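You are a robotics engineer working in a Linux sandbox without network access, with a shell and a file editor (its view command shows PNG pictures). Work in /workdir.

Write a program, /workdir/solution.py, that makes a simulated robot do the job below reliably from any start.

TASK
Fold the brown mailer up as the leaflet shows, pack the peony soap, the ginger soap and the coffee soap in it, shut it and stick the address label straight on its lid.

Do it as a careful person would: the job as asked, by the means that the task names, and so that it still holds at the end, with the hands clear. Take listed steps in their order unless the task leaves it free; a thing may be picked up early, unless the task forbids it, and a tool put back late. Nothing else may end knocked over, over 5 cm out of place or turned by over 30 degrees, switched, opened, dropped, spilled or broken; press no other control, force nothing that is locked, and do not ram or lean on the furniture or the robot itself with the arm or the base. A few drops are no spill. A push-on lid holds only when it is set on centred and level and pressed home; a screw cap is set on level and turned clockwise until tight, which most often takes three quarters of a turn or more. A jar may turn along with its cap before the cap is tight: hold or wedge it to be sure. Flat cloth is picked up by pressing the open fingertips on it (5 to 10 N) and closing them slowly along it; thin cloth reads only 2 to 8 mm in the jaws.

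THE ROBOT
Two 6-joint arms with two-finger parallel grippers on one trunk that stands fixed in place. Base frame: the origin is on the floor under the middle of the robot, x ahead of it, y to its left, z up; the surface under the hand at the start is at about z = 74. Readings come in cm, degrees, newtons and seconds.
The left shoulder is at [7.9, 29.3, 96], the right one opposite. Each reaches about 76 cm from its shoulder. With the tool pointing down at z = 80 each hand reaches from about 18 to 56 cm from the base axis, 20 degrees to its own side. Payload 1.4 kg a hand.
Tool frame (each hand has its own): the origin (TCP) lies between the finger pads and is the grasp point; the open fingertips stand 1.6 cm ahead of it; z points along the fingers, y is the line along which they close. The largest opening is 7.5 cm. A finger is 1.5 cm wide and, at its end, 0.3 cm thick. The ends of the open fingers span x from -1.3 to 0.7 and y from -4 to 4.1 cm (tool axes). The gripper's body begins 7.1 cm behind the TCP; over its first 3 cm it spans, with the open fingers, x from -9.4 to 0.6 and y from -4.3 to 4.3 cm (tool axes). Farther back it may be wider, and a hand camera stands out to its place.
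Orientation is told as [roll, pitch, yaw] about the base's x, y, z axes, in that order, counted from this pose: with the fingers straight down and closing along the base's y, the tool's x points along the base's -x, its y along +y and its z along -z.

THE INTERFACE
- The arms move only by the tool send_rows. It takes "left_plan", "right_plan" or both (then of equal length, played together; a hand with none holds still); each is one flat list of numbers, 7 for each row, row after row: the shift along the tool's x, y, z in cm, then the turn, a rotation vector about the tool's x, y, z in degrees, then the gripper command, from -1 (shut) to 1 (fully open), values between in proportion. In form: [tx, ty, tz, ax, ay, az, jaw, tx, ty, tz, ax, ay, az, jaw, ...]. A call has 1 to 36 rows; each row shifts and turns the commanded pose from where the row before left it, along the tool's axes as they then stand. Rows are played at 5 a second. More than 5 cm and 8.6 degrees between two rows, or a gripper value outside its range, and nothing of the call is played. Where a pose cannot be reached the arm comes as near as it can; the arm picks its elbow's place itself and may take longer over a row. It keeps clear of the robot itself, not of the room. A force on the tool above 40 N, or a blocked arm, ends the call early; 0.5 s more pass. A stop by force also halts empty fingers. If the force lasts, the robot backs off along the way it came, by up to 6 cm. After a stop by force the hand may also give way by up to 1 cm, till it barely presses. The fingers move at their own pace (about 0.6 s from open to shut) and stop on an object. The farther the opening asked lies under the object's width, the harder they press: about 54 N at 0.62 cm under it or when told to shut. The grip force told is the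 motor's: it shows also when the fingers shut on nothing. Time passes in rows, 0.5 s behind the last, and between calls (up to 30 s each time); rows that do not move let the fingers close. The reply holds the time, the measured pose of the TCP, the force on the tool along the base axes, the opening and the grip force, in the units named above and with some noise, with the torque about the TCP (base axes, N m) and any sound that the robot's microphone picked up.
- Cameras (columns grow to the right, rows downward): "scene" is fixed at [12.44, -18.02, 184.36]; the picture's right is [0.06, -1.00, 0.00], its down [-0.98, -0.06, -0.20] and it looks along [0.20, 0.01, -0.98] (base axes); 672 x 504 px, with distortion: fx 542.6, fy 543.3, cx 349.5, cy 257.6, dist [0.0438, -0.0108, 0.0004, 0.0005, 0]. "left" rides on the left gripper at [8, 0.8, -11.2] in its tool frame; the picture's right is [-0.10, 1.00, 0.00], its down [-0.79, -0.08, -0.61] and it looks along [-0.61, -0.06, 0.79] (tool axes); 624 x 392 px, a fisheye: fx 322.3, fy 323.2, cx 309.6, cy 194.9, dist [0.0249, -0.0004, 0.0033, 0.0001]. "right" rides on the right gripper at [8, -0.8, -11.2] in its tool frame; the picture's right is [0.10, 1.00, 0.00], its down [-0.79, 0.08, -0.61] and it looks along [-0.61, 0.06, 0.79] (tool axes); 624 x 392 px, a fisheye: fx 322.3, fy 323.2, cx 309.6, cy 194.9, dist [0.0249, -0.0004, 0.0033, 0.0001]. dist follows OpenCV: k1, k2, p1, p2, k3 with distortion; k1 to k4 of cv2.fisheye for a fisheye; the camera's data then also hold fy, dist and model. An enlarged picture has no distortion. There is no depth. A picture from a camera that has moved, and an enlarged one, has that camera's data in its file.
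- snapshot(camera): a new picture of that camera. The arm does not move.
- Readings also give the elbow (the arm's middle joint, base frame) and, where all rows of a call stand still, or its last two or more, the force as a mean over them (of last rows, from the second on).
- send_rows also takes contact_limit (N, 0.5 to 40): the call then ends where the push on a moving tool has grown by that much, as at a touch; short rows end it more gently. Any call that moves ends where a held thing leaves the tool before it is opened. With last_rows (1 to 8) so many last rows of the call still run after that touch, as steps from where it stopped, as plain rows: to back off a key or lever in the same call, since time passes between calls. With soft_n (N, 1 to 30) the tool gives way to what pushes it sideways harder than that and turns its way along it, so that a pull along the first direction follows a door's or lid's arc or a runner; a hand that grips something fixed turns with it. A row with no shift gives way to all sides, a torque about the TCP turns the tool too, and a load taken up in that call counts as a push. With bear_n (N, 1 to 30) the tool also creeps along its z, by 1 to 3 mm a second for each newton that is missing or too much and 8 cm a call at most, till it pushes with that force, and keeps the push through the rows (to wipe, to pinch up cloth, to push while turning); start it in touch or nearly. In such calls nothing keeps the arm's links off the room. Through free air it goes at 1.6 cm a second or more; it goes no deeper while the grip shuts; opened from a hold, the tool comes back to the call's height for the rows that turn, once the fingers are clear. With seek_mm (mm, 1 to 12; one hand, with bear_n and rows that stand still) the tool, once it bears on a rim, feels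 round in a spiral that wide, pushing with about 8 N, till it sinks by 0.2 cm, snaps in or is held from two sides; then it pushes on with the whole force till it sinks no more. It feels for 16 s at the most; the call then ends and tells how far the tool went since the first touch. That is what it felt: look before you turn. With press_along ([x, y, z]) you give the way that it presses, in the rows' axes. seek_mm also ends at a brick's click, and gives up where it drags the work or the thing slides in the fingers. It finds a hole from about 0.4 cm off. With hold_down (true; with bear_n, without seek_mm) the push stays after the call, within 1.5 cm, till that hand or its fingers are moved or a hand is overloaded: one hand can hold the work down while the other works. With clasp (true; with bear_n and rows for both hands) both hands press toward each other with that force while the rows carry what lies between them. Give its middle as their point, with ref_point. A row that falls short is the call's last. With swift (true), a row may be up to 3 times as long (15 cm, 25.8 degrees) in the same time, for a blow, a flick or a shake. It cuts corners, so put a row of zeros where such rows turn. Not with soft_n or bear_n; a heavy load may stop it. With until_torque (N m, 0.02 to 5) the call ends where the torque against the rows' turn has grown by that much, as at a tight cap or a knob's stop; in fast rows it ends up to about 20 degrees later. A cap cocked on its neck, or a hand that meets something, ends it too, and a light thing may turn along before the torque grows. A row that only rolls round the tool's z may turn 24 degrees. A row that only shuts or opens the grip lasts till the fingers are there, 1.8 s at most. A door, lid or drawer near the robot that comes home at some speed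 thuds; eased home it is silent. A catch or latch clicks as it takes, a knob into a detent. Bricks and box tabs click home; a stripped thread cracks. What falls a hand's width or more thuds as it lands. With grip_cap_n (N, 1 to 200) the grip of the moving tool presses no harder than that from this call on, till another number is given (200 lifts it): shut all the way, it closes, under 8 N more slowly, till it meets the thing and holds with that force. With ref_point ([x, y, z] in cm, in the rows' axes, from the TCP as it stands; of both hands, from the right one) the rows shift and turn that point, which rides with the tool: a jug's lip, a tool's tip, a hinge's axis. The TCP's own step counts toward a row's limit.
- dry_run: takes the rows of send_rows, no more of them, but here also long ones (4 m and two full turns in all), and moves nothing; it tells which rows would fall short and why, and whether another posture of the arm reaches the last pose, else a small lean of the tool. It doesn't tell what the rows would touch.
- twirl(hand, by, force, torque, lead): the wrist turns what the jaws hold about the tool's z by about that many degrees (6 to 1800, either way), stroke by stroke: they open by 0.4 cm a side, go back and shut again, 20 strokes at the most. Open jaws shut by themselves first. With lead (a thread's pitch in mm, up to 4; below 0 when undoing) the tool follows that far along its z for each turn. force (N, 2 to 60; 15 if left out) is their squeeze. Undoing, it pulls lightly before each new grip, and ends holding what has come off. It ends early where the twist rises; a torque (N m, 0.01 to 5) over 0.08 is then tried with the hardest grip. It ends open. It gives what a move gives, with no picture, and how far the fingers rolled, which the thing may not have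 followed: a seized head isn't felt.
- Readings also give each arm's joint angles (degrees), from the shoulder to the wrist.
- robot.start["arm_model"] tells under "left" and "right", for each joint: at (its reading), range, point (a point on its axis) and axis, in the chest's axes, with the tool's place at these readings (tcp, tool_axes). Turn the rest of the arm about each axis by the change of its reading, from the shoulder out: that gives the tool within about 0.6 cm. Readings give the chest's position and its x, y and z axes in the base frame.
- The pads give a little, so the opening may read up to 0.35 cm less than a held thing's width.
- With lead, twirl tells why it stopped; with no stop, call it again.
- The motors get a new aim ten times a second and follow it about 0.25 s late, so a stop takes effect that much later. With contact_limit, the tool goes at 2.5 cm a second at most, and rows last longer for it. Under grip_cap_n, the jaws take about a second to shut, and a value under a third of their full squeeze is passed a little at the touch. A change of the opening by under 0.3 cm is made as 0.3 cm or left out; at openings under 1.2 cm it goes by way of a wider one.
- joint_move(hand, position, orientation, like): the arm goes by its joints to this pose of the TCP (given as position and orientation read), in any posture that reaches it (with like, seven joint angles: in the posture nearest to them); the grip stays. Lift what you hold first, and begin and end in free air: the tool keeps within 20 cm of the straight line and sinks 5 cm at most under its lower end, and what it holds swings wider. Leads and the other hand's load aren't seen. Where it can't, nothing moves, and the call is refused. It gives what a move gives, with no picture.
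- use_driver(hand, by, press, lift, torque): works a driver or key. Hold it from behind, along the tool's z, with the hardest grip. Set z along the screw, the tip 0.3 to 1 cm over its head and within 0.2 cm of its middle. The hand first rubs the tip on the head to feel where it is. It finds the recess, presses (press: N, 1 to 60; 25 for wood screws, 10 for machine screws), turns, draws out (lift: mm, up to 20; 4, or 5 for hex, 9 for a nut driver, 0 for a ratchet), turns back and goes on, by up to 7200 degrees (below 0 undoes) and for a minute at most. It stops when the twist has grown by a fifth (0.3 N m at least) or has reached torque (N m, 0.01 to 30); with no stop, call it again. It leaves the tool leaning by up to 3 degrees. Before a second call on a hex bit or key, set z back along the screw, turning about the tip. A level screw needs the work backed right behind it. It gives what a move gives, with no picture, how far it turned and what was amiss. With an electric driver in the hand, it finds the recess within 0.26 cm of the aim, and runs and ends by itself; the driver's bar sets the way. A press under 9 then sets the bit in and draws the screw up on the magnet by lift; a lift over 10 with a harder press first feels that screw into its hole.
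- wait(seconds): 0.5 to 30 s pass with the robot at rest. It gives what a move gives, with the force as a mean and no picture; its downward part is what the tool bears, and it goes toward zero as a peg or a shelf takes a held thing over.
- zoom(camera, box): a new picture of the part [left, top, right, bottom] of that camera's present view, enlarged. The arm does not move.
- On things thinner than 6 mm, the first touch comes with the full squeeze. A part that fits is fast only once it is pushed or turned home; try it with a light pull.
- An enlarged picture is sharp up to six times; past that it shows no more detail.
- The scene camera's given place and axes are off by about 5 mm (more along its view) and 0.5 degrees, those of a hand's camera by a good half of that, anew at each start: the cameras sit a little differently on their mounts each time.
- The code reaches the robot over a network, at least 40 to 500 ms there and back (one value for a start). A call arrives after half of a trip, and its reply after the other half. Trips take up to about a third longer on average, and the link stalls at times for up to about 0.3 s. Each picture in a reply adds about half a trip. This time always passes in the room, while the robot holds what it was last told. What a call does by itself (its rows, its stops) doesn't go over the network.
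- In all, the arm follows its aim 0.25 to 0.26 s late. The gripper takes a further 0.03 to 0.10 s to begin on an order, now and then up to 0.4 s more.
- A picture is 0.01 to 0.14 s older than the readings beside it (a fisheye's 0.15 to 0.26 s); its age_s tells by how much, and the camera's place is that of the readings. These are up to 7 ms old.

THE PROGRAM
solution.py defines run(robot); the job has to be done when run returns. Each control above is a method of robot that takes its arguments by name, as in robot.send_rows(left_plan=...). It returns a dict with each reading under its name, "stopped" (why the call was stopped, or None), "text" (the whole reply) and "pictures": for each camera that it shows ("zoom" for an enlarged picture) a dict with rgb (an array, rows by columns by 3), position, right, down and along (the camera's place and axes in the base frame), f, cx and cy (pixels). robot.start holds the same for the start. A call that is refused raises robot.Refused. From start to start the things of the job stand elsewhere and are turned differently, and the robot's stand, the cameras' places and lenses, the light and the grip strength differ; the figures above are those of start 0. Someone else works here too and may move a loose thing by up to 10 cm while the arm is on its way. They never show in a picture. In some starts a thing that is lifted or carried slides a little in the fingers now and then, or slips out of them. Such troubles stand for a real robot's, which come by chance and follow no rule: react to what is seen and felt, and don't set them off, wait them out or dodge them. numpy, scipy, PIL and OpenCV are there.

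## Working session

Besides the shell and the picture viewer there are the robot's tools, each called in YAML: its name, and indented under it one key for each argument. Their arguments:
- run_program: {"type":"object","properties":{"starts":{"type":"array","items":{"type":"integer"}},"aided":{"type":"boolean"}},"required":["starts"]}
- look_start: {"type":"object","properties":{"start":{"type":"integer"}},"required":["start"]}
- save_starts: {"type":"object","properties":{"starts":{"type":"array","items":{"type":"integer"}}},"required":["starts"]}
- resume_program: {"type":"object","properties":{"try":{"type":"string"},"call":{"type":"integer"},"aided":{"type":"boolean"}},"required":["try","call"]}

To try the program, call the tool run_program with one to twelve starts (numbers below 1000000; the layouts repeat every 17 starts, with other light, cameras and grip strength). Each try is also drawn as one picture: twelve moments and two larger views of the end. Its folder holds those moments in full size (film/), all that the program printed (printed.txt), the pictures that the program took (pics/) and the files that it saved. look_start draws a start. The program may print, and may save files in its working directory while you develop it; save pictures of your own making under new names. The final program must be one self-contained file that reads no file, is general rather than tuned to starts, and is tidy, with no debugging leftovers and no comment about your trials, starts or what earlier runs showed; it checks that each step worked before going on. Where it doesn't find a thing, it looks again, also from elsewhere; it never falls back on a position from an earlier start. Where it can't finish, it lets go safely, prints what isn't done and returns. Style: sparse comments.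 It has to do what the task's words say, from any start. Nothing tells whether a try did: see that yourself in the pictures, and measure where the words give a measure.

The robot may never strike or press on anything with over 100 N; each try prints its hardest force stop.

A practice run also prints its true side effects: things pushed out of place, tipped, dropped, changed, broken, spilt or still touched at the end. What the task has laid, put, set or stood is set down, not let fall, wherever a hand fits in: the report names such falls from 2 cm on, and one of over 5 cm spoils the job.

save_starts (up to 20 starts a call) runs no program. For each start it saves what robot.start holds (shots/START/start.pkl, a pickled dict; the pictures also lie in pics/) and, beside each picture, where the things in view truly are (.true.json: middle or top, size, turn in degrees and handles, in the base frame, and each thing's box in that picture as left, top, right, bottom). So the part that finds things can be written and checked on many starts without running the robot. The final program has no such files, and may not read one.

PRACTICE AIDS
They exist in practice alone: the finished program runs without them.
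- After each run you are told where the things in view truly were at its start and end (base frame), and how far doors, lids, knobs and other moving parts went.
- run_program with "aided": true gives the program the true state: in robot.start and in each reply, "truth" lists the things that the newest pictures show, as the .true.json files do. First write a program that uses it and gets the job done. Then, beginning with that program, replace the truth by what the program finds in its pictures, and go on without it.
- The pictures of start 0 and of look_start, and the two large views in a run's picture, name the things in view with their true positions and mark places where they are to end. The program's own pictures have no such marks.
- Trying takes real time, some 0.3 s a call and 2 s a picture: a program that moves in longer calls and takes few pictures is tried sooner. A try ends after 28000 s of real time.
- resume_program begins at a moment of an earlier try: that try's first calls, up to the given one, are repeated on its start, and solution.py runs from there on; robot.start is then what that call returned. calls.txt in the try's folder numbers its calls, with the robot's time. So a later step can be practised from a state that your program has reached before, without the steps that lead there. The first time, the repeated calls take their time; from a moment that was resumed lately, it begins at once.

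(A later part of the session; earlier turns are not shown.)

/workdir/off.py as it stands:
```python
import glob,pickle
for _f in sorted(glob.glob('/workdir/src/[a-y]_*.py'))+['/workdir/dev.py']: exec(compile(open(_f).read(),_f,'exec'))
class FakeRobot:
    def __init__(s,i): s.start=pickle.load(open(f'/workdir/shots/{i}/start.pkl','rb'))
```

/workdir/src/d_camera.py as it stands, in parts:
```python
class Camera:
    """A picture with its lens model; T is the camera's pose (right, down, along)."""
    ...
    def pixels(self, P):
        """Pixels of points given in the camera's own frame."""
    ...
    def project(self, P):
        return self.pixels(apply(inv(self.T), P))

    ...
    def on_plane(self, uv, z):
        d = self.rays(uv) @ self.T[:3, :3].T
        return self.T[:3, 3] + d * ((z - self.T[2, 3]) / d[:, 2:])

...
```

```bash
cd /workdir; cat > src/a_geom.py <<'E'
import re

import cv2
import numpy as np
from scipy import ndimage, optimize
from scipy.spatial.transform import Rotation

HANDS = ("left", "right")
SIDE = {"left": 1.0, "right": -1.0}
OTHER = {"left": "right", "right": "left"}
TOOL_DOWN = np.diag([-1.0, 1.0, -1.0])
EX, EY, EZ = np.eye(3)
TABLE = 74.0


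class Failed(Exception):
    pass


def vec(*a):
    return np.array(a, float)


def norm(v):
    return np.linalg.norm(v, axis=-1)


def unit(v):
    v = np.asarray(v, float)
    return v / np.maximum(norm(v), 1e-12)[..., None]


def dot(a, b):
    return np.sum(a * b, axis=-1)


def sin(a):
    return np.sin(np.radians(a))


def cos(a):
    return np.cos(np.radians(a))


def atan2(y, x):
    return np.degrees(np.arctan2(y, x))


def wrap(a, period=360.0):
    return (a + period / 2) % period - period / 2


def from_rotvec(v):
    return cv2.Rodrigues(np.radians(np.asarray(v, float)))[0]


def rot(axis, angle):
    return from_rotvec(unit(axis) * angle)


def rotvec(R):
    return Rotation.from_matrix(R).as_rotvec(degrees=True)


def pose(p=(0, 0, 0), R=None):
    T = np.eye(4)
    T[:3, 3] = p
    if R is not None:
        T[:3, :3] = R
    return T


def inv(T):
    return pose(-T[:3, :3].T @ T[:3, 3], T[:3, :3].T)


def apply(T, P):
    return np.asarray(P, float) @ T[:3, :3].T + T[:3, 3]


def turn_about(point, axis, angle):
    R = rot(axis, angle)
    return pose(point - R @ np.asarray(point, float), R)


def shifted(T, d):
    return pose(T[:3, 3] + d, T[:3, :3])


def nudged(T, twist):
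    """T shifted and turned about its own origin, along the base axes."""
    return pose(T[:3, 3] + twist[:3], from_rotvec(twist[3:]) @ T[:3, :3])


def twist_between(A, B):
    return np.r_[B[:3, 3] - A[:3, 3], rotvec(B[:3, :3] @ A[:3, :3].T)]


def blend(A, B, s):
    return nudged(A, s * twist_between(A, B))


def gap(A, B):
    return norm(twist_between(A, B).reshape(2, 3))


def heading(T):
    return atan2(T[1, 0], T[0, 0])


def on_table(x, y, turn):
    return pose((x, y, TABLE), rot(EZ, turn))
E
cat > src/b_robot.py <<'E'


class Kinematics:
    """Closed-form inverse kinematics of one arm, from the robot's own arm model."""

    def __init__(self, model, chest):
        keep = [0, 1, 3, 4, 5, 6]
        self.q0 = np.array(model["at"])[keep]
        self.range = np.array(model["range"])[keep]
        self.point = np.array(model["point"])[keep] + chest
        self.axis = unit(np.array(model["axis"])[keep])
        u, _, v = np.linalg.svd(np.array(model["tool_axes"]).T)
        self.tool0 = pose(np.array(model["tcp"]) + chest, u @ v)
        p, a = self.point, self.axis
        wrist = p[4] + a[4] * ((p[5] - p[4]) @ a[4])
        self.wrist_in_tool = apply(inv(self.tool0), wrist)
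        self.radial0 = np.cross(a[1], EZ)
        flat = [vec((x - p[0]) @ self.radial0, x[2]) for x in (p[1], p[2], p[3], wrist)]
        self.shoulder = flat[0]
        links = np.diff(flat, axis=0)
        self.length = norm(links)
        self.slope0 = atan2(links[:, 1], links[:, 0])

    def frames(self, q):
        T, out = np.eye(4), []
        for p, a, d in zip(self.point, self.axis, q - self.q0):
            T = T @ turn_about(p, a, d)
            out.append(T)
        return np.array(out)

    def tool(self, q):
        return self.frames(q)[-1] @ self.tool0

    def joints(self, q):
        """A point on each joint's axis, the axes, and the tool's pose."""
        F = self.frames(q)
        R = F[:, :3, :3]
        return dot(R, self.point[:, None]) + F[:, :3, 3], dot(R, self.axis[:, None]), F[-1] @ self.tool0

    def solve(self, T):
        w = apply(T, self.wrist_in_tool) - self.point[0] * (1, 1, 0)
        radial = unit(w * (1, 1, 0))
        slope3 = atan2(T[2, 2], T[:3, 2] @ radial)
        d = vec(w @ radial, w[2]) - self.length[2] * vec(cos(slope3), sin(slope3)) - self.shoulder
        a, b, c = self.length[0], self.length[1], norm(d)
        slack = a + b - c
        c = min(c, a + b - 1e-6)
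        line = atan2(d[1], d[0])
        slope1 = line + np.degrees(np.arccos(np.clip((a * a + c * c - b * b) / (2 * a * c), -1, 1)))
        slope2 = line - np.degrees(np.arccos(np.clip((b * b + c * c - a * a) / (2 * b * c), -1, 1)))
        sink = wrap(self.slope0 - (slope1, slope2, slope3))
        swing = atan2(self.radial0[0] * radial[1] - self.radial0[1] * radial[0], self.radial0 @ radial)
        q = self.q0 + (swing * self.axis[0][2], sink[0], sink[1] - sink[0], wrap(sink[2] - sink[1]), 0, 0)
        for j, k in ((4, 2), (5, 0)):
            F = self.frames(q)[-1]
            n, have, want = F[:3, :3] @ self.axis[j], (F @ self.tool0)[:3, k], T[:3, k]
            q[j] += atan2(np.linalg.det([n, have, want]), have @ want - (have @ n) * (want @ n))
        q[5] = wrap(q[5])
        return q, slack

    def margin(self, T):
        """Degrees to the nearest joint limit; below zero the pose is out of reach."""
        q, slack = self.solve(T)
        return min(np.min(q - self.range[:, 0]), np.min(self.range[:, 1] - q), 10 * (slack - 0.5))


def read_pose(reply, hand):
    R = Rotation.from_euler("xyz", reply[hand + "_orientation"], degrees=True).as_matrix()
    return pose(reply[hand + "_position"], R @ TOOL_DOWN)


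def screw(axis, point, origin):
    """Twist about origin of a one-degree turn about each given line."""
    axis = np.atleast_2d(axis)
    return np.hstack([np.radians(np.cross(axis, origin - point)), axis]).T


def slide(direction):
    direction = np.atleast_2d(direction)
    return np.hstack([direction, 0 * direction]).T


class Arm:
    """One arm: where it truly is, given its readings, and what to command to get it somewhere."""

    LAG = vec(0.32, 1.13, 0.87, 0.67, 0.6, 0.63)
    PLAY = vec(0.22, 0.08, 0.06, 0.0, 0.08, 0.1)
    # Joint offsets, sag, link lengths, base shift, tool shift, passing error, camera mount.
    SPREAD = np.r_[1.3, 2.0, 2.5, 2.5, 2.0, 3.0, [0.7] * 3, [0.2] * 3, [0.5] * 3, [0.1] * 3,
                   [0.07] * 3, [0.15] * 3, [0.17] * 3, [0.2] * 3]
    PASSING, MOUNT = slice(18, 24), slice(24, 30)

    def __init__(self, name, start):
        self.name = name
        self.kin = Kinematics(start["arm_model"][name], np.array(start["chest position"]))
        self.error = np.zeros(len(self.SPREAD))
        self.aim = self.read = read_pose(start, name)
        self.eye = inv(self.read) @ Camera(start["pictures"][name]).T
        self.q = self.want = self.kin.solve(self.read)[0]
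        self.way = np.zeros(6)
        self.trim = np.zeros(6)
        self.goal = self.read
        self.jaw = self.width = OPEN
        self.force = np.zeros(3)

    def model(self, q, way, with_slopes=False):
        e = self.error
        points, axes, T = self.kin.joints(q)
        load = np.cross(apply(T, (-3, 0, -10)) - points[1:4], -EZ) @ axes[1] / 30
        points, axes, T = self.kin.joints(q + e[:6] + np.r_[0, e[6:9] * load, 0, 0] - self.PLAY * way)
        shifts = slide(np.vstack([unit(np.diff(points[1:5], axis=0)), np.eye(3), T[:3, :3].T]))
        true = nudged(T, shifts @ e[9:18] + e[self.PASSING])
        if not with_slopes:
            return true
        turns = screw(axes, points, T[:3, 3])
        return true, np.hstack([turns, turns[:, 1:4] * load, shifts, np.eye(6)])

    def camera_pose(self, q):
        """The hand camera's true pose, and how its twist depends on the arm's errors."""
        T, slopes = self.model(q, self.push(), True)
        C = T @ nudged(self.eye, self.error[self.MOUNT])
        carry = np.hstack([slide(np.eye(3)), screw(np.eye(3), T[:3, 3], C[:3, 3])])
        return C, np.hstack([carry @ slopes, np.kron(np.eye(2), T[:3, :3])])

    def push(self):
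        return np.tanh((self.kin.solve(self.aim)[0] - self.q) / 0.3)

    @property
    def at(self):
        return self.model(self.q, self.push())

    def update(self, reply):
        self.read = read_pose(reply, self.name)
        self.q = self.kin.solve(self.read)[0]
        self.width = reply[self.name + "_width"]
        self.force = np.array(reply[self.name + "_wrist_force"])

    def reading_for(self, T, way):
        guess = T
        for _ in range(3):
            q = self.kin.solve(guess)[0]
            guess = guess @ inv(self.model(q, way)) @ T
        return guess

    def margin(self, T):
        return self.kin.margin(self.reading_for(T, 0.0))

    def rows(self, steps):
        """Commanded poses for true poses; each joint is led by what its friction holds it back."""
        out, want, way = [], self.want, self.way
        for T, jaw in steps:
            q = self.kin.solve(self.reading_for(T, 0.0))[0]
            way = np.clip(way + (q - want) / 0.15, -1, 1)
            want = q
            led = np.clip(q + (self.LAG + self.PLAY) * way + self.trim, *(self.kin.range + (0.3, -0.3)).T)
            out.append((self.kin.tool(led), jaw, T, want, way))
        return out

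    def let_be(self):
        self.aim, self.want, self.way = self.read, self.q, np.zeros(6)
        self.goal = self.at


class Arms:
    """Turns paths of true hand poses into rows and keeps track of what was commanded."""

    def __init__(self, robot):
        self.robot = robot
        self.reply = robot.start
        self.arm = {h: Arm(h, robot.start) for h in HANDS}
        self.sounds = ""

    def __getitem__(self, hand):
        return self.arm[hand]

    def note(self, reply):
        self.reply = reply
        self.sounds += " ".join(line for line in reply["text"].splitlines() if "sound" in line)
        for arm in self.arm.values():
            arm.update(reply)

    def play(self, steps, **options):
        """Plays (pose, opening) steps for one or both hands. Returns False where the call ended early."""
        rows = {h: self[h].rows(s) for h, s in steps.items()}
        fine, last = [], {h: self[h].aim for h in rows}
        for row in zip(*rows.values()):
            far = np.max([gap(last[h], r[0]) for h, r in zip(rows, row)], axis=0)
            n = int(max(1, np.ceil(far[0] / 4.9), np.ceil(far[1] / 8.5)))
            fine += [{h: (blend(last[h], r[0], (i + 1) / n), *r[1:]) for h, r in zip(rows, row)} for i in range(n)]
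            last = {h: r[0] for h, r in zip(rows, row)}
        for first in range(0, len(fine), 36):
            part, plans = fine[first:first + 36], {}
            for h in rows:
                aims = [self[h].aim] + [row[h][0] for row in part]
                plans[h + "_plan"] = []
                for before, after, row in zip(aims, aims[1:], part):
                    step = inv(before) @ after
                    numbers = [*step[:3, 3], *rotvec(step[:3, :3]), np.clip(2 * row[h][1] / OPEN - 1, -1, 1)]
                    plans[h + "_plan"] += [round(float(x), 4) for x in numbers]
            reply = self.robot.send_rows(**plans, **options)
            ended = re.search(r"(?:as far as the arm can:|stopped in) row (\d+)", reply["text"])
            for h, row in part[min(int(ended.group(1)), len(part)) - 1 if ended else -1].items():
                self[h].aim, self[h].jaw, self[h].goal, self[h].want, self[h].way = row
            self.note(reply)
            if "now the measured one" in reply["text"]:
                for h in rows:
                    self[h].let_be()
            if ended or reply["stopped"]:
                return False
        return True

    def move(self, paths, speed=20.0, spin=40.0, rest=0, **options):
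        """Moves hands in step through lists of poses, or of (pose, opening) pairs."""
        paths = {h: p if isinstance(p, list) else [p] for h, p in paths.items()}
        last = {h: (self[h].goal, self[h].jaw) for h in paths}
        steps = {h: [] for h in paths}
        for k in range(max(map(len, paths.values()))):
            goals = {h: p[min(k, len(p) - 1)] for h, p in paths.items()}
            goals = {h: g if isinstance(g, tuple) else (g, last[h][1]) for h, g in goals.items()}
            far = np.max([gap(last[h][0], goals[h][0]) for h in paths], axis=0)
            n = int(max(1, np.ceil(5 * far[0] / speed - 0.05), np.ceil(5 * far[1] / spin - 0.05)))
            for h in paths:
                (A, a), (B, b) = last[h], goals[h]
                steps[h] += [(blend(A, B, s), a + s * (b - a)) for s in np.arange(1, n + 1) / n]
            last = goals
        return self.play({h: s + s[-1:] * rest for h, s in steps.items()}, **options)

    def grip(self, openings, **options):
        self.play({h: [(self[h].goal, w)] for h, w in openings.items()}, **options)

    def wait(self, seconds):
        self.note(self.robot.wait(seconds=seconds))
E
git -C /workdir status 2>/dev/null | head -1; which git; mv src/d_camera.py src/b_camera.py; mv src/b_robot.py src/c_robot.py; mv src/c_mailer.py src/d_mailer.py; sed -i 's/^TABLE = 74.0/TABLE = 74.0\nOPEN = 7.5/' src/a_geom.py; ls src; grep -rh "sound" runs/*/printed.txt | head -3
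```

```text
a_geom.py
b_camera.py
c_robot.py
d_mailer.pywhich: no git in (/usr/local/sbin:/usr/local/bin:/usr/sbin:/usr/bin:/sbin:/bin)
```

```bash
cd /workdir; cat > src/d_mailer.py <<'E'


# The blank in its own frame (cm): origin under the middle of the base, x toward the lid, y to the left.
CARD = 0.28
HALF_X, HALF_Y, WALL = 5.9, 10.8, 6.75
LID_X, TUCK_X, TUCK_END = 12.65, 24.15, 30.3
TOP_Y, INNER_Y, INNER_END = 17.65, 18.35, 24.82
EAR_Y, EAR_END, WING_Y, WING_END = 10.5, 15.95, 9.73, 15.57


def blank_panels():
    """name: (parent, point on the crease, crease axis, outline)."""
    def both(half):
        return half + [(x, -y) for x, y in half[::-1]]

    notch = [(-12.63 + 1.07 * sin(a), 1.07 * cos(a)) for a in (0, 25, 50, 77)]
    panels = {
        "base": (None, None, None, both([(-HALF_X, HALF_Y), (HALF_X, HALF_Y)])),
        "front": ("base", (-HALF_X, 0), EY, both([(-HALF_X, EAR_Y), (-12.63, EAR_Y)] + notch)),
        "back": ("base", (HALF_X, 0), -EY, both([(HALF_X, EAR_Y), (LID_X, EAR_Y)])),
        "lid": ("back", (LID_X, 0), -EY, both([(LID_X, WING_Y), (TUCK_X, WING_Y)])),
        "tuck": ("lid", (TUCK_X, 0), -EY,
                 both([(TUCK_X, 9.22), (28.1, 9.22), (28.95, 9.05), (29.65, 8.58), (30.13, 7.87), (TUCK_END, 7.0)])),
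    }
    ear = [(6.17, EAR_Y), (6.17, 15.55), (6.57, EAR_END), (10.85, EAR_END), (12.22, 13.5), (12.42, EAR_Y)]
    wing = [(12.95, WING_Y), (13.1, 10.75), (13.55, 11.8), (14.2, 12.7), (15.1, 13.65), (16.3, 14.6),
            (17.8, WING_END), (21.4, WING_END), (23.45, WING_Y)]
    for hand, s in SIDE.items():
        def side(points):
            return [(x, s * y) for x, y in points]

        def strip(y0, x0, y1, x1):
            return side([(-x0, y0), (x0, y0), (x1, y1), (-x1, y1)])

        panels[hand + " outer"] = ("base", (0, s * HALF_Y), s * EX, strip(HALF_Y, 6.02, TOP_Y, 6.02))
        panels[hand + " top"] = (hand + " outer", (0, s * TOP_Y), s * EX, strip(TOP_Y, 5.62, INNER_Y, 5.6))
        panels[hand + " inner"] = (hand + " top", (0, s * INNER_Y), s * EX, strip(INNER_Y, 5.6, INNER_END, 5.33))
        panels[hand + " front ear"] = ("front", (0, s * EAR_Y), s * EX, side([(-x, y) for x, y in ear]))
        panels[hand + " back ear"] = ("back", (0, s * EAR_Y), s * EX, side(ear))
        panels[hand + " wing"] = ("lid", (0, s * WING_Y), s * EX, side(wing))
    return panels


PANELS = blank_panels()
NAMES = list(PANELS)
CREASES = NAMES[1:]


def fold(angles):
    """For each panel, the map from flat coordinates to the folded mailer's."""
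    frames = {"base": np.eye(4)}
    for name in CREASES:
        parent, point, axis, _ = PANELS[name]
        frames[name] = frames[parent] @ turn_about(vec(*point, CARD / 2), axis, angles.get(name, 0.0))
    return frames


def moved_by(name):
    return [] if name == "base" else [name] + moved_by(PANELS[name][0])


def sides_of(outline):
    """Start, end and outward normal of each side of a polygon."""
    a = np.array(outline, float)
    b = np.roll(a, -1, axis=0)
    t = unit(b - a) * np.sign(np.sum(a[:, 0] * b[:, 1] - a[:, 1] * b[:, 0]))
    return a, b, np.column_stack([t[:, 1], -t[:, 0]])


def panel_bounds():
    """Each panel's convex outline as rows of (normal, distance)."""
    bounds = np.tile(vec(0, 0, 1), (len(NAMES), 12, 1))
    for k, name in enumerate(NAMES):
        a, _, n = sides_of(cv2.convexHull(np.float32(PANELS[name][3]))[:, 0])
        bounds[k, :len(a)] = np.column_stack([n, dot(a, n)])
    return bounds


BOUNDS = panel_bounds()


def depth_in(points):
    """How far flat points (..., panel, 2) lie inside their panels."""
    return np.min(BOUNDS[..., 2] - dot(points[..., None, :], BOUNDS[..., :2]), axis=-1)


def edge_samples(step=0.7):
    """Points along all panel outlines: panel, place, outward normal, and the panel across a crease or -1."""
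    rows = []
    for k, name in enumerate(NAMES):
        for a, b, n in zip(*sides_of(PANELS[name][3])):
            count = max(1, int(norm(b - a) / step))
            for s in (np.arange(count) + 0.5) / count:
                p = a + s * (b - a)
                across = np.flatnonzero(depth_in(np.tile(p + 0.05 * n, (len(NAMES), 1))) > 0)
                rows.append((k, *p, 0, *n, 0, across[0] if len(across) else -1))
    rows = np.array(rows)
    return rows[:, 0].astype(int), rows[:, 1:4], rows[:, 4:7], rows[:, 7].astype(int)


EDGE_PANEL, EDGE_POINT, EDGE_NORMAL, EDGE_ACROSS = edge_samples()
CARRIES = np.array([[c in moved_by(name) for c in CREASES] for name in NAMES], float)


def hits(frames, eye, points):
    """For each ray from eye through a point and each panel: where it meets it, in units of the point's range."""
    back = np.array([inv(F) for F in frames])
    origin = back[:, :3, :3] @ eye + back[:, :3, 3]
    ray = np.einsum("kij,nj->nki", back[:, :3, :3], points - eye)
    t = (CARD / 2 - origin[:, 2]) / np.where(np.abs(ray[..., 2]) < 1e-9, 1e-9, ray[..., 2])
    inside = depth_in(origin[:, :2] + t[..., None] * ray[..., :2]) > 0
    return np.where(inside & (t > 0), t, np.inf)


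def box_corners(x, y, z):
    return np.array([(a, b, c) for a in x for b in y for c in z], float)


def hand_parts(hand, opening):
    """The hand as convex pieces in its tool frame."""
    finger = [(1.6, -0.4, 0.25), (0.0, -1.4, 0.45), (-1.7, -3.0, 0.7), (-5.5, -6.8, 2.3), (-7.1, -7.6, 2.3)]
    parts = []
    for s in (1, -1):
        rings = [box_corners((x, 0.65), (s * opening / 2, s * (opening / 2 + thick)), (z,)) for z, x, thick in finger]
        parts += [np.vstack(rings[:3]), np.vstack(rings[2:])]
    y = 0.8 * SIDE[hand]
    return parts + [box_corners((-9.4, 0.6), (-4.3, 4.3), (-7.1, -10.1)),
                    box_corners((-7.6, -1.2), (-3.2, 3.2), (-10.1, -20.0)),
                    np.vstack([box_corners((-1.5,), (-1.2, 1.2), (-11, -14)), box_corners((9,), (y - 1, y + 1), (-13, -15))]),
                    box_corners((6.3, 11.5), (y - 2.2, y + 2.2), (-10.2, -15.5))]
E
cat > src/e_track.py <<'E'


class View:
    """A picture prepared for finding card edges; source is the camera that took it."""

    def __init__(self, source, picture, arms):
        self.source = source
        self.camera = Camera(picture)
        self.given = self.camera.T
        self.q = arms[source].kin.solve(self.given @ inv(arms[source].eye))[0] if source in HANDS else None
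        smooth = cv2.GaussianBlur(self.camera.rgb.astype(np.float32), (0, 0), 0.8)
        self.warm = (smooth[..., 0] - smooth[..., 2]) / (smooth.sum(axis=2) + 60)
        self.light = np.log(smooth.sum(axis=2) + 40)
        self.hidden = None

    def mask_robot(self, arms, beyond):
        """Marks where the robot is in the picture, as far as it is nearer than beyond."""
        cam = self.camera
        mask = np.zeros(cam.rgb.shape[:2], np.uint8)
        for hand in HANDS:
            arm = arms[hand]
            T = arm.at if hand != self.source else cam.T @ inv(nudged(arm.eye, arm.error[Arm.MOUNT]))
            parts = [apply(T, part) for part in hand_parts(hand, arm.width)]
            if hand == self.source:
                parts = parts[:5]
            else:
                joints = arm.kin.joints(arm.q)[0]
                cube = box_corners(*[(-3.3, 3.3)] * 3)
                parts += [np.vstack([a + cube, b + cube]) for a, b in zip(joints[1:4], joints[2:5])]
            for part in parts:
                local = apply(inv(cam.T), np.vstack([part, (part[:, None] + part).reshape(-1, 3) / 2]))
                if local[:, 2].min() > -2 and norm(local).min() < beyond:
                    cv2.fillConvexPoly(mask, cv2.convexHull(np.int32(cam.pixels(local))), 1)
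        self.hidden = cv2.dilate(mask, np.ones((7, 7), np.uint8))

    def along(self, image, uv, normal, offsets):
        grid = np.float32(uv[:, None] + normal[:, None] * offsets[:, None])
        return cv2.remap(image, grid[..., 0], grid[..., 1], cv2.INTER_LINEAR, borderMode=cv2.BORDER_REPLICATE)


def visible_edges(camera, place, angles):
    """The mailer's edges that a camera sees: pixel, normal, slopes of the pixel's offset, and their kind."""
    folded = fold(angles)
    frames = np.array([place @ folded[name] for name in NAMES])
    eye = camera.T[:3, 3]
    R = frames[EDGE_PANEL, :3, :3]
    middle = dot(R, (EDGE_POINT + CARD / 2 * EZ)[:, None]) + frames[EDGE_PANEL, :3, 3]
    outward, up = dot(R, EDGE_NORMAL[:, None]), R[:, :, 2]
    facing = dot(unit(eye - middle), up)
    P = middle + up * np.sign(facing)[:, None] * CARD / 2
    uv = camera.project(P)
    keep = camera.inside(uv, 5) & (np.abs(facing) > 0.12) & ((P - eye) @ camera.T[:3, 2] > 2)
    index = np.flatnonzero(keep)
    t = hits(frames, eye, P[index] - 0.15 * outward[index])
    t[np.arange(len(index)), EDGE_PANEL[index]] = np.inf
    index = index[t.min(axis=1) > 1]
    P, uv, outward, up = P[index], uv[index], outward[index], up[index]
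    tangent = unit(camera.project(P + 0.05 * np.cross(up, outward)) - uv)
    normal = tangent[:, ::-1] * (1, -1)
    normal *= np.sign(dot(normal, camera.project(P + 0.05 * outward) - uv))[:, None]
    push = np.column_stack([dot(camera.project(P + 0.02 * e) - uv, normal) / 0.02 for e in np.eye(3)])
    aside = unit(push)
    against_card = np.isfinite(hits(frames, eye, P + 0.5 * aside).min(axis=1))

    def turning(point, axes):
        return np.radians(np.cross(P - point, push) @ axes.T)

    creases = np.zeros((len(P), len(CREASES)))
    for k, name in enumerate(CREASES):
        F = frames[k + 1]
        creases[:, k] = turning(apply(F, (*PANELS[name][1], CARD / 2)), F[:3, :3] @ PANELS[name][2])
    creases *= CARRIES[EDGE_PANEL[index]]
    slopes = np.hstack([push, turning(place[:3, 3], np.eye(3)), creases, -push, -turning(eye, np.eye(3))])
    across = EDGE_ACROSS[index]
    bend = dot(frames[across, :3, 2], up)
    useful = (across < 0) | (bend < 0.85)
    return uv[useful], normal[useful], slopes[useful], against_card[useful], index[useful]


def edge_strength(view, uv, normal, against_card, reach):
    """How much each offset along the normal looks like the expected edge."""
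    offsets = np.arange(-reach - 1.5, reach + 1.6, 0.5)
    warm, light = (view.along(image, uv, normal, offsets) for image in (view.warm, view.light))
    cooler, darker = warm[:, :-6] - warm[:, 6:], light[:, :-6] - light[:, 6:]
    strength = np.where(against_card[:, None], np.abs(darker) / 0.25, cooler / 0.16)
    strength *= np.clip(warm[:, :-6] / 0.08, 0, 1)
    return offsets[3:-3], strength * (view.along(view.hidden, uv, normal, offsets[3:-3]) == 0)


class Tracker:
    """Kalman filter over the mailer's place and creases and the errors of the arms and cameras."""

    PLACE, ANGLES, OWN = slice(0, 6), slice(6, 21), 21
    BLOCK = {"left": slice(21, 51), "right": slice(51, 81), "scene": slice(81, 87)}

    def __init__(self, arms):
        self.arms = arms
        self.place = on_table(0, 0, 0)
        self.angles = dict.fromkeys(CREASES, 0.0)
        self.scene_error = np.zeros(6)
        self.cov = np.diag(np.r_[2, 2, 0.01, 0.01, 0.01, 4, [0.1] * 15, Arm.SPREAD, Arm.SPREAD, [0.5] * 3, [0.4] * 3] ** 2)
        self.seen_from = {h: arms[h].q for h in HANDS}
        for hand in HANDS:
            q = arms[hand].kin.solve(pose((38, 12 * SIDE[hand], 82), TOOL_DOWN))[0]
            slopes = np.zeros((3, len(self.cov)))
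            slopes[:, self.BLOCK[hand]][:, :24] = arms[hand].model(q, 0.0, True)[1][:3]
            self.measure(slopes, np.zeros(3), 0.45)

    def measure(self, slopes, surprise, sigma):
        gain = self.cov @ slopes.T @ np.linalg.inv(slopes @ self.cov @ slopes.T + sigma ** 2 * np.eye(len(slopes)))
        self.shift(gain @ surprise)
        self.cov -= gain @ slopes @ self.cov

    def shift(self, d):
        self.place = nudged(self.place, d[self.PLACE])
        self.angles = {name: self.angles[name] + x for name, x in zip(CREASES, d[self.ANGLES])}
        self.scene_error += d[self.BLOCK["scene"]]
        for hand in HANDS:
            self.arms[hand].error += d[self.BLOCK[hand]]

    def forget(self, k, sigma):
        self.cov[k, :] = self.cov[:, k] = 0
        self.cov[k, k] = sigma ** 2

    def expect(self, angles, sigma):
        for name, angle in angles.items():
            self.angles[name] = float(angle)
            self.forget(6 + CREASES.index(name), sigma)

    def may_have_moved(self, far, turn):
        self.cov[[0, 1, 5], [0, 1, 5]] += vec(far, far, turn) ** 2

    def age(self, hand):
        """The part of an arm's error that its model doesn't cover fades as the arm moves on."""
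        arm, first = self.arms[hand], self.BLOCK[hand].start
        k = np.arange(first, first + 30)[Arm.PASSING]
        keep = 0.9 * np.exp(-norm(arm.q - self.seen_from[hand]) / 60)
        arm.error[Arm.PASSING] *= keep
        self.cov[k, :] *= keep
        self.cov[:, k] *= keep
        self.cov[k, k] += (1 - keep ** 2) * Arm.SPREAD[Arm.PASSING] ** 2
        self.seen_from[hand] = arm.q

    def camera_pose(self, view):
        if view.source == "scene":
            return nudged(view.given, self.scene_error), np.eye(6)
        return self.arms[view.source].camera_pose(view.q)

    def fit(self, views):
        """Brings the estimate in line with the pictures. Returns the share of expected edges that were found."""
        for hand in {view.source for view in views} & set(HANDS):
            self.age(hand)
        G = [np.eye(self.OWN, len(self.cov))]
        poses = []
        for view in views:
            T, slopes = self.camera_pose(view)
            G.append(np.zeros((6, len(self.cov))))
            G[-1][:, self.BLOCK[view.source]] = slopes
            poses.append(T)
            view.camera.T = T
            view.mask_robot(self.arms, norm(T[:3, 3] - self.place[:3, 3]) + 12)
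        G = np.vstack(G)
        prior = G @ self.cov @ G.T + 1e-4 * np.eye(len(G))
        y, info, found = self.align(views, poses, prior)
        gain = self.cov @ G.T @ np.linalg.inv(prior)
        self.shift(gain @ y)
        targets = [nudged(T, d) for T, d in zip(poses, y[self.OWN:].reshape(-1, 6))]
        left = [twist_between(self.camera_pose(view)[0], T) for view, T in zip(views, targets)]
        self.shift(gain @ np.concatenate([np.zeros(self.OWN), *left]))
        self.cov -= gain @ (prior - np.linalg.inv(info)) @ gain.T
        self.cov = (self.cov + self.cov.T) / 2
        for view in views:
            view.camera.T = self.camera_pose(view)[0]
        return found

    def align(self, views, poses, prior):
        y, stiff = np.zeros(len(prior)), np.linalg.inv(prior)
        for trust in (1, 0.8, 0.6, 0.4, 0.25, 0.12, 0.05, 0, 0):
            place = nudged(self.place, y[self.PLACE])
            angles = {name: self.angles[name] + x for name, x in zip(CREASES, y[self.ANGLES])}
            rows = []
            for k, (view, T) in enumerate(zip(views, poses)):
                own = slice(self.OWN + 6 * k, self.OWN + 6 * k + 6)
                view.camera.T = nudged(T, y[own])
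                uv, normal, slopes, against_card, index = visible_edges(view.camera, place, angles)
                if not len(uv):
                    continue
                J = np.zeros((len(uv), len(y)))
                J[:, :self.OWN], J[:, own] = slopes[:, :self.OWN], slopes[:, self.OWN:]
                spread = np.minimum(trust * np.sqrt(dot(J @ prior, J)), 22) + 1.3
                offsets, strength = edge_strength(view, uv, normal, against_card, np.ceil(2.2 * spread.max()))
                peaks = strength * (strength >= ndimage.maximum_filter1d(strength, 3, axis=1))
                score = np.minimum(peaks, 1.2) * np.exp(-0.35 * (offsets / spread[:, None]) ** 2)
                best = np.argmax(score * (np.abs(offsets) < 2.2 * spread[:, None]), axis=1)
                n = np.arange(len(uv))
                a, b, c = (strength[n, np.clip(best + i, 0, len(offsets) - 1)] for i in (-1, 0, 1))
                d = offsets[best] + 0.25 * np.clip((c - a) / np.maximum(2 * b - a - c, 1e-6), -1, 1)
                weight = np.clip((peaks[n, best] - 0.2) / 0.6, 0, 1) * (np.abs(d) < 2.2 * spread)
                free = view.along(view.hidden, uv, normal, np.zeros(1))[:, 0] == 0
                rows.append((J[free], d[free], weight[free], spread[free], index[free]))
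                view.last = uv[free], normal[free], d[free], weight[free]
            if not rows:
                return 0 * y, stiff, {}
            J, d, weight, spread, index = (np.concatenate(part) for part in zip(*rows))
            step = np.zeros(len(y))
            for _ in range(6):
                w = weight / (1 + ((d - J @ step) / (0.6 * spread)) ** 2) / (spread + 0.5) ** 2
                info = stiff + J.T @ (J * w[:, None])
                step = np.linalg.solve(info, J.T @ (w * d) - stiff @ y)
            y += step
        good = (weight > 0.2) & (np.abs(d - J @ step) < 1.5)
        panel = EDGE_PANEL[index]
        return y, info, {name: (int(good[panel == k].sum()), int(np.sum(panel == k))) for k, name in enumerate(NAMES)}
E
cat > dev.py <<'E'
# development helpers (not part of the final program)
import pickle, time as _time, json as _json, os as _os
np.set_printoptions(precision=2, suppress=True, linewidth=200)
LONG={'left front ear':'left front ear','right front ear':'right front ear','left back ear':'left back ear','right back ear':'right back ear','left outer wall':'left outer','right outer wall':'right outer','left wall top':'left top','right wall top':'right top','left inner wall':'left inner','right inner wall':'right inner','front wall':'front','back wall':'back','lid':'lid','tuck flap':'tuck','left lid wing':'left wing','right lid wing':'right wing'}
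def short(n): return ''.join(w[0] for w in n.split()) if ' ' in n else n[0].upper()
def truth_of(reply): return {t['name']:t for t in reply.get('truth',[]) or []}
def true_angles(reply): return {LONG[n[13:]]:t['now'] for n,t in truth_of(reply).items() if n[13:] in LONG and 'now' in t}
def true_box(reply):
    t=truth_of(reply).get('brown mailer')
    if not t: return None
    B=on_table(*t['centre'][:2],t['yaw']+90)
    ax=[np.cross(t2['axis'],EZ) if n[13:]=='front wall' else None for n,t2 in truth_of(reply).items() if n[13:]=='front wall']
    return B
def fmt_angles(a): return ' '.join(f'{short(k)}{v:.0f}' for k,v in sorted(a.items()) if abs(v)>=.5)
def notes_of(r): return ' '.join('|'+l[:170] for l in r.get('text','').split('\n') if l.strip() and not l.startswith(('time','left_','right_','chest','left joints','right joints','stops so far')))
def overlay(view,path=None,arms=None):
    im=np.ascontiguousarray(view.camera.rgb.copy())
    if view.hidden is not None:
        cs,_=cv2.findContours(view.hidden,cv2.RETR_LIST,cv2.CHAIN_APPROX_NONE);cv2.drawContours(im,cs,-1,(255,0,255),1)
    im=cv2.resize(im,None,fx=2,fy=2,interpolation=cv2.INTER_CUBIC)
    for uv,n,d,w in zip(*getattr(view,'last',[])):
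        c=(0,255,0) if w>.2 and abs(d)<1.5 else (255,0,0)
        cv2.circle(im,tuple(np.int32((uv*2+.5)*8)),12,c,-1,cv2.LINE_AA,3)
    if path: cv2.imwrite(path,im[...,::-1])
    return im
E
cat > ana6.py <<'E'
exec(open('/workdir/off.py').read())
ims=[]
for st in (7,3,10):
    D=pickle.load(open(f'runs/015_start{st}/log.pkl','rb'));B=true_box(D['start'])
    class R: start=D['start']
    A=Arms(R);Tk=Tracker(A);Tk.place=nudged(B,vec(.8,-.7,0,0,0,2))
    for i,L in enumerate([l for l in D['log'] if 'pics' in l][:8]):
        A.note(L['r2'])
        for h in HANDS: A[h].aim=L['aim'][h]
        V=[View(h,L['pics'][h],A) for h in HANDS]
        before={h:A[h].at for h in HANDS};t=_time.time();pl=Tk.place
        f=Tk.fit(V)
        print(st,i,np.sum(list(f.values()),0),'box',twist_between(B,Tk.place)[[0,1,5]],*[twist_between(inv(pl)@before[h],inv(Tk.place)@A[h].at) for h in HANDS],'%.2fs'%(_time.time()-t))
        if i in (0,): ims.append(np.hstack([overlay(v) for v in V]))
cv2.imwrite('pics/a.png',cv2.resize(np.vstack(ims),None,fx=.6,fy=.6,interpolation=cv2.INTER_AREA)[...,::-1])
E
python3 ana6.py
```

```text
Traceback (most recent call last):
  File "/workdir/ana6.py", line 12, in <module>
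    f=Tk.fit(V)
  File "/workdir/src/e_track.py", line 164, in fit
    y, info, found = self.align(views, poses, prior)
                     ~~~~~~~~~~^^^^^^^^^^^^^^^^^^^^^
  File "/workdir/src/e_track.py", line 189, in align
    J[:, :self.OWN], J[:, own] = slopes[:, :self.OWN], slopes[:, self.OWN:]
                     ~^^^^^^^^
ValueError: could not broadcast input array from shape (310,7) into shape (310,6)
```

View /workdir/pics/a.png

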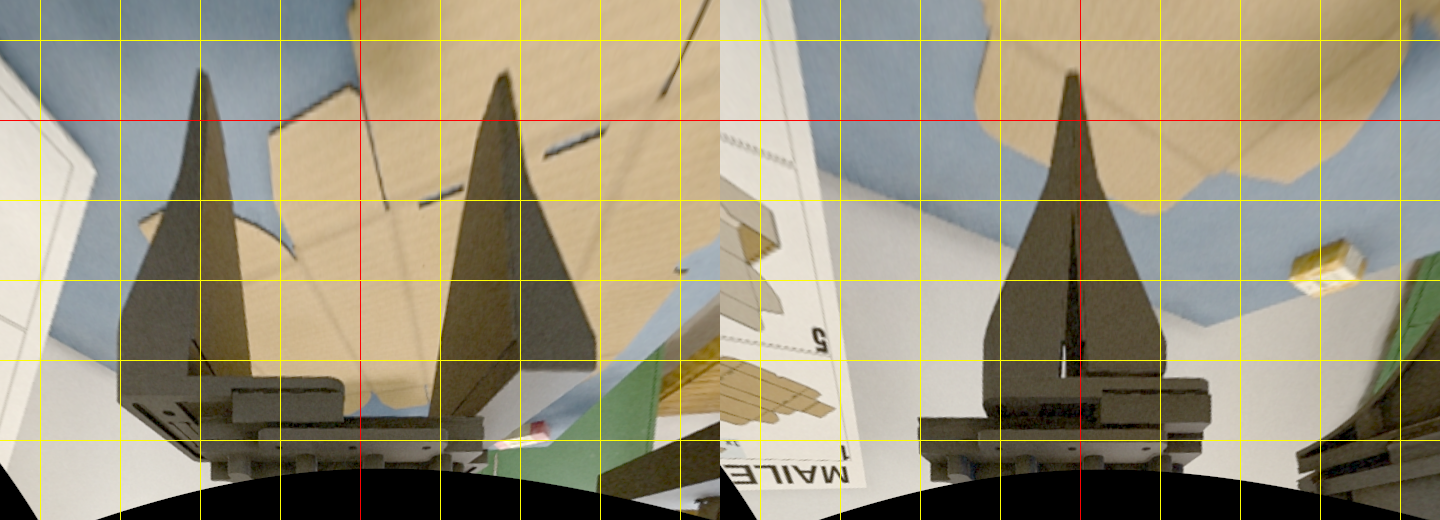

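```bash
cd /workdir; sed -i 's/slice(0, 6), slice(6, 21), 21/slice(0, 6), slice(6, 22), 22/; s/slice(21, 51), "right": slice(51, 81), "scene": slice(81, 87)/slice(22, 52), "right": slice(52, 82), "scene": slice(82, 88)/; s/\[0.1\] \* 15/[0.1] * 16/' src/e_track.py; python3 ana6.py
```

```text
7 0 [350 369] box [ 0.18 -0.17  0.49] [ 0.03 -0.87 -0.19 -0.66 -0.3   4.36] [ 1.15 -0.59  0.08  0.84 -1.03  2.02] 0.38s
7 1 [342 355] box [ 0.07 -0.01  0.51] [-0.02 -0.22 -0.13  0.9   0.06  0.33] [ 0.11 -0.28 -0.11 -0.24  0.13 -0.03] 0.32s
7 2 [295 304] box [ 0.13 -0.01  0.51] [-0.11 -0.07  0.02  0.16 -0.08 -0.01] [-0.03  0.05 -0.03  0.01 -0.07 -0.09] 0.30s
7 3 [306 309] box [ 0.09 -0.01  0.4 ] [-0.    0.1  -0.08  0.18  0.11  0.04] [-0.14  0.05 -0.09  0.01  0.11  0.03] 0.22s
7 4 [468 489] box [ 0.05 -0.04  0.39] [ 0.14 -0.02 -0.05 -0.08 -0.16 -0.05] [ 0.08 -0.   -0.06  0.01 -0.05 -0.13] 0.32s
7 5 [390 406] box [ 0.05 -0.02  0.42] [-0.09 -0.08  0.07  0.02  0.19  0.01] [-0.02 -0.01  0.01  0.02  0.06  0.11] 0.30s
7 6 [350 360] box [ 0.05 -0.01  0.43] [-0.07  0.02  0.02 -0.03  0.03 -0.03] [-0.01 -0.03  0.03  0.01 -0.02  0.07] 0.23s
7 7 [378 393] box [0.07 0.   0.46] [ 0.04  0.01 -0.06  0.08 -0.02  0.05] [-0.01 -0.05 -0.04  0.    0.03 -0.1 ] 0.27s
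3 0 [409 478] box [-0.19  0.29 -1.04] [-0.02 -0.91 -0.75  3.38 -4.31 -5.16] [ 2.29 -0.2  -0.04 -0.7   1.53  1.92] 0.30s
3 1 [411 434] box [-0.18  0.13 -0.59] [-0.16  0.03  0.1  -0.29 -0.16  0.04] [ 0.22 -0.03 -0.44 -1.11  0.15  0.17] 0.30s
3 2 [349 375] box [-0.21  0.2  -0.72] [-0.09  0.03 -0.11  0.2   0.31  0.12] [ 0.09 -0.05  0.02  0.06 -0.03 -0.12] 0.30s
3 3 [368 388] box [-0.21  0.11 -0.64] [-0.06  0.15  0.03  0.17 -0.07  0.08] [-0.12  0.03 -0.03  0.02  0.13  0.12] 0.29s
3 4 [427 481] box [-0.13  0.17 -0.62] [ 0.07 -0.06  0.1  -0.16 -0.12  0.02] [-0.32 -0.04  0.05 -0.23  0.1   0.02] 0.32s
3 5 [409 431] box [-0.13  0.15 -0.62] [-0.08  0.01 -0.05  0.13  0.16 -0.03] [ 0.05 -0.06 -0.06 -0.09 -0.1  -0.16] 0.34s
3 6 [394 427] box [-0.12  0.14 -0.58] [ 0.    0.02  0.03 -0.25  0.07  0.01] [-0.06 -0.05 -0.03 -0.05  0.09  0.07] 0.29s
3 7 [426 458] box [-0.1   0.14 -0.52] [ 0.    0.04 -0.03  0.1   0.04 -0.04] [-0.04  0.13  0.13  0.19 -0.    0.11] 0.32s
10 0 [322 358] box [ 0.17  0.28 -1.  ] [ 0.23 -0.29 -0.08  1.26 -1.78  4.2 ] [ 1.3  -0.08  0.06  0.18  2.    0.08] 0.27s
10 1 [342 363] box [ 0.05  0.24 -0.54] [ 0.34 -0.04 -0.02 -0.22 -0.21  0.06] [-0.03  0.04 -0.17 -0.2   0.07 -0.03] 0.33s
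10 2 [310 330] box [ 0.06  0.2  -0.63] [-0.1  -0.01 -0.13  0.13 -0.07  0.  ] [-0.07  0.03 -0.05 -0.03  0.1   0.06] 0.27s
10 3 [424 443] box [ 0.02  0.15 -0.65] [-0.03 -0.06  0.02 -0.04 -0.07 -0.2 ] [-0.11  0.19  0.15  0.3  -0.07  0.01] 0.33s
10 4 [406 450] box [ 0.05  0.17 -0.54] [ 0.03  0.02  0.03 -0.1   0.11  0.03] [-0.01 -0.13 -0.07 -0.13 -0.01 -0.06] 0.34s
10 5 [275 288] box [ 0.1   0.09 -0.45] [-0.18  0.14  0.02  0.08 -0.18  0.07] [-0.07 -0.04 -0.07 -0.23  0.2   0.13] 0.21s
10 6 [364 390] box [ 0.11  0.1  -0.44] [ 0.03 -0.05  0.01  0.07 -0.    0.04] [-0.06 -0.   -0.05  0.05  0.02 -0.12] 0.31s
10 7 [403 432] box [ 0.08  0.08 -0.36] [ 0.01  0.12 -0.06  0.11  0.06  0.01] [ 0.01  0.04 -0.01  0.03  0.05  0.07] 0.33s
```

View /workdir/pics/a.png

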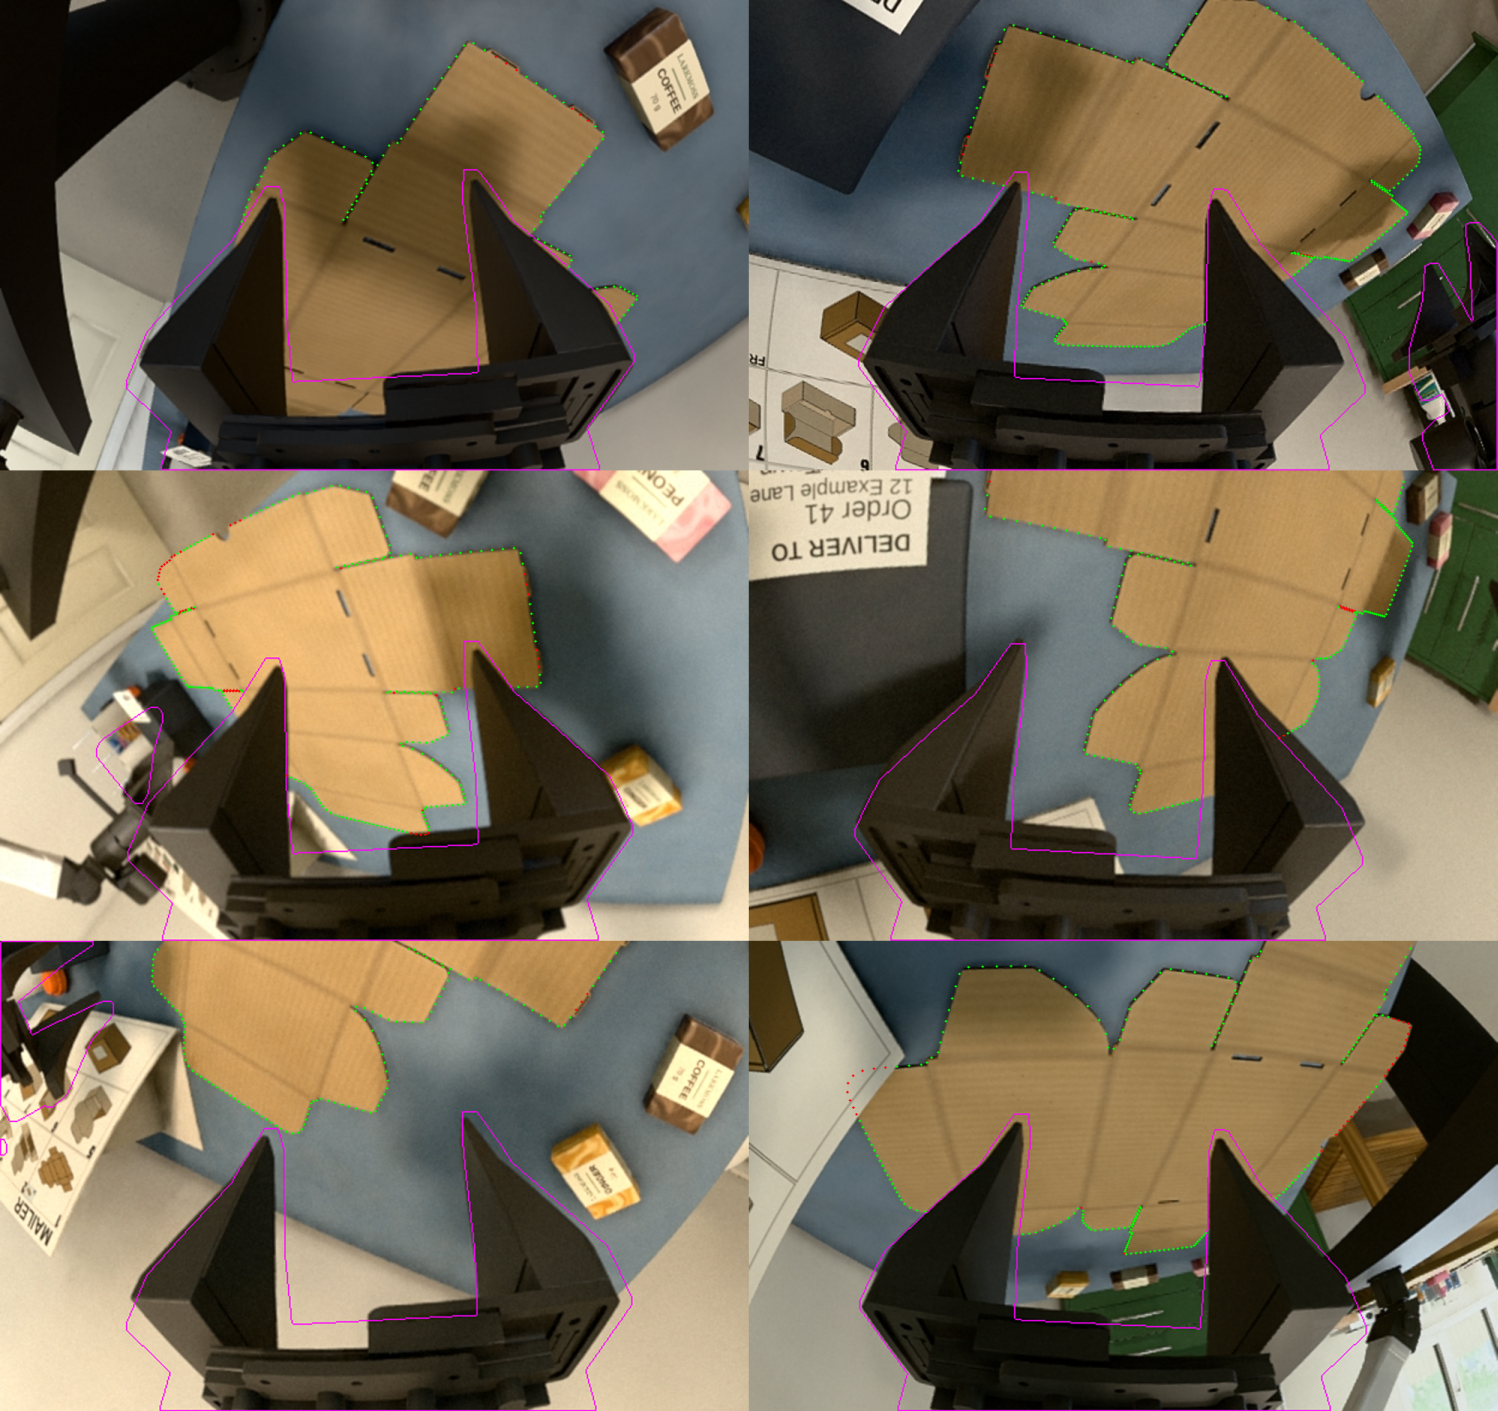

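```bash
cd /workdir; cat > ana7.py <<'E'
exec(open('/workdir/off.py').read())
def find_tip(cam,guess):
    u,v=np.int32(guess);patch=cv2.resize(cam.rgb[v-12:v+24,u-16:u+16].max(axis=2).astype(np.float32),None,fx=4,fy=4,interpolation=cv2.INTER_CUBIC)
    dark,bright=np.percentile(patch[-24:],15),np.median(patch[:48])
    if bright<1.6*dark+15: return None
    _,lab=cv2.connectedComponents(np.uint8(patch<(dark+bright)/2))
    ys,xs=np.nonzero(lab==np.bincount(lab[-16:].ravel(),minlength=2)[1:].argmax()+1)
    top=ys.min();near=ys<top+16
    if top==0 or np.ptp(xs[near])>40: return None
    return vec(u-16,v-12)+(vec(xs[near].mean(),top)+.5)/4-.5
res={h:[] for h in HANDS};tiles=[]
for i in range(17):
    R=FakeRobot(i)
    for h in HANDS:
        cam=Camera(R.start['pictures'][h]);cam.T=inv(read_pose(R.start,h))@cam.T;row=[]
        for s in (1,-1):
            g=cam.project(vec(.4,s*3.85,1.6));t=find_tip(cam,g)
            row+=list(cam.on_plane([t],1.6)[0,:2]) if t is not None else [np.nan]*2
            u,v=np.int32(g);im=cv2.resize(cam.rgb[v-12:v+24,u-16:u+16],None,fx=3,fy=3)
            if t is not None: cv2.circle(im,tuple(np.int32((t-(u-16,v-12)+.5)*3)),2,(255,0,0),-1)
            tiles.append(im)
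        res[h].append(row+list(cam.T[:3,3]))
for h in HANDS: print(h,np.array(res[h]),np.nanmean(res[h],0),np.nanstd(res[h],0),sep='\n')
cv2.imwrite('pics/a.png',np.vstack([np.hstack(tiles[k:k+12]) for k in range(0,48,12)])[...,::-1])
E
python3 ana7.py
```

```text
left
[[   nan    nan   0.59  -3.88   7.99   0.81 -11.17]
 [  0.39   3.93   0.34  -3.99   7.99   0.78 -11.17]
 [  0.66   4.1    0.62  -4.19   8.04   0.8  -11.18]
 [  0.49   4.11   0.46  -3.73   8.02   0.76 -11.18]
 [  0.29   4.12   0.28  -3.95   8.05   0.81 -11.21]
 [   nan    nan   0.28  -3.86   8.     0.79 -11.15]
 [   nan    nan   0.73  -3.89   7.99   0.8  -11.18]
 [  0.37   4.04   0.33  -3.98   7.97   0.77 -11.17]
 [  0.98   3.82   0.97  -4.24   8.03   0.79 -11.19]
 [  0.57   4.03   0.55  -3.93   7.99   0.79 -11.18]
 [  0.56   3.69    nan    nan   8.01   0.82 -11.14]
 [   nan    nan   0.6   -3.99   8.     0.79 -11.15]
 [   nan    nan    nan    nan   8.     0.79 -11.19]
 [  0.5    3.76   0.49  -4.32   8.01   0.81 -11.17]
 [  0.45   3.97   0.47  -4.11   8.     0.79 -11.17]
 [  0.54   4.22    nan    nan   7.99   0.8  -11.17]
 [  0.63   3.72   0.63  -4.32   8.02   0.8  -11.17]]
[  0.54   3.96   0.52  -4.03   8.01   0.79 -11.17]
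[0.17 0.17 0.18 0.17 0.02 0.01 0.02]
right
[[  0.52   3.84    nan    nan   8.03  -0.73 -11.12]
 [   nan    nan   0.56  -4.06   8.05  -0.74 -11.04]
 [  0.55   3.92   0.54  -3.99   7.95  -0.76 -11.06]
 [  1.04   4.08    nan    nan   8.05  -0.7  -11.06]
 [  0.52   3.6     nan    nan   8.05  -0.83 -11.09]
 [  1.     3.65    nan    nan   7.93  -0.79 -11.09]
 [  0.68   4.19   0.66  -3.76   8.    -0.86 -11.09]
 [  0.95   3.07    nan    nan   8.05  -0.8  -11.09]
 [  0.59   3.76    nan    nan   8.01  -0.73 -11.09]
 [  0.48   3.87   0.51  -4.01   7.96  -0.8  -11.08]
 [  0.47   3.85   0.46  -4.08   8.06  -0.81 -11.06]
 [   nan    nan    nan    nan   7.93  -0.77 -11.07]
 [  0.98   3.65    nan    nan   8.07  -0.77 -11.06]
 [   nan    nan    nan    nan   8.05  -0.85 -10.99]
 [  0.86   3.8     nan    nan   8.06  -0.72 -11.06]
 [  0.47   3.98   0.63  -3.85   7.96  -0.83 -11.04]
 [  0.57   3.73   0.57  -3.94   7.96  -0.74 -11.06]]
[  0.69   3.79   0.56  -3.96   8.01  -0.78 -11.07]
[0.21 0.25 0.06 0.11 0.05 0.05 0.03]
```

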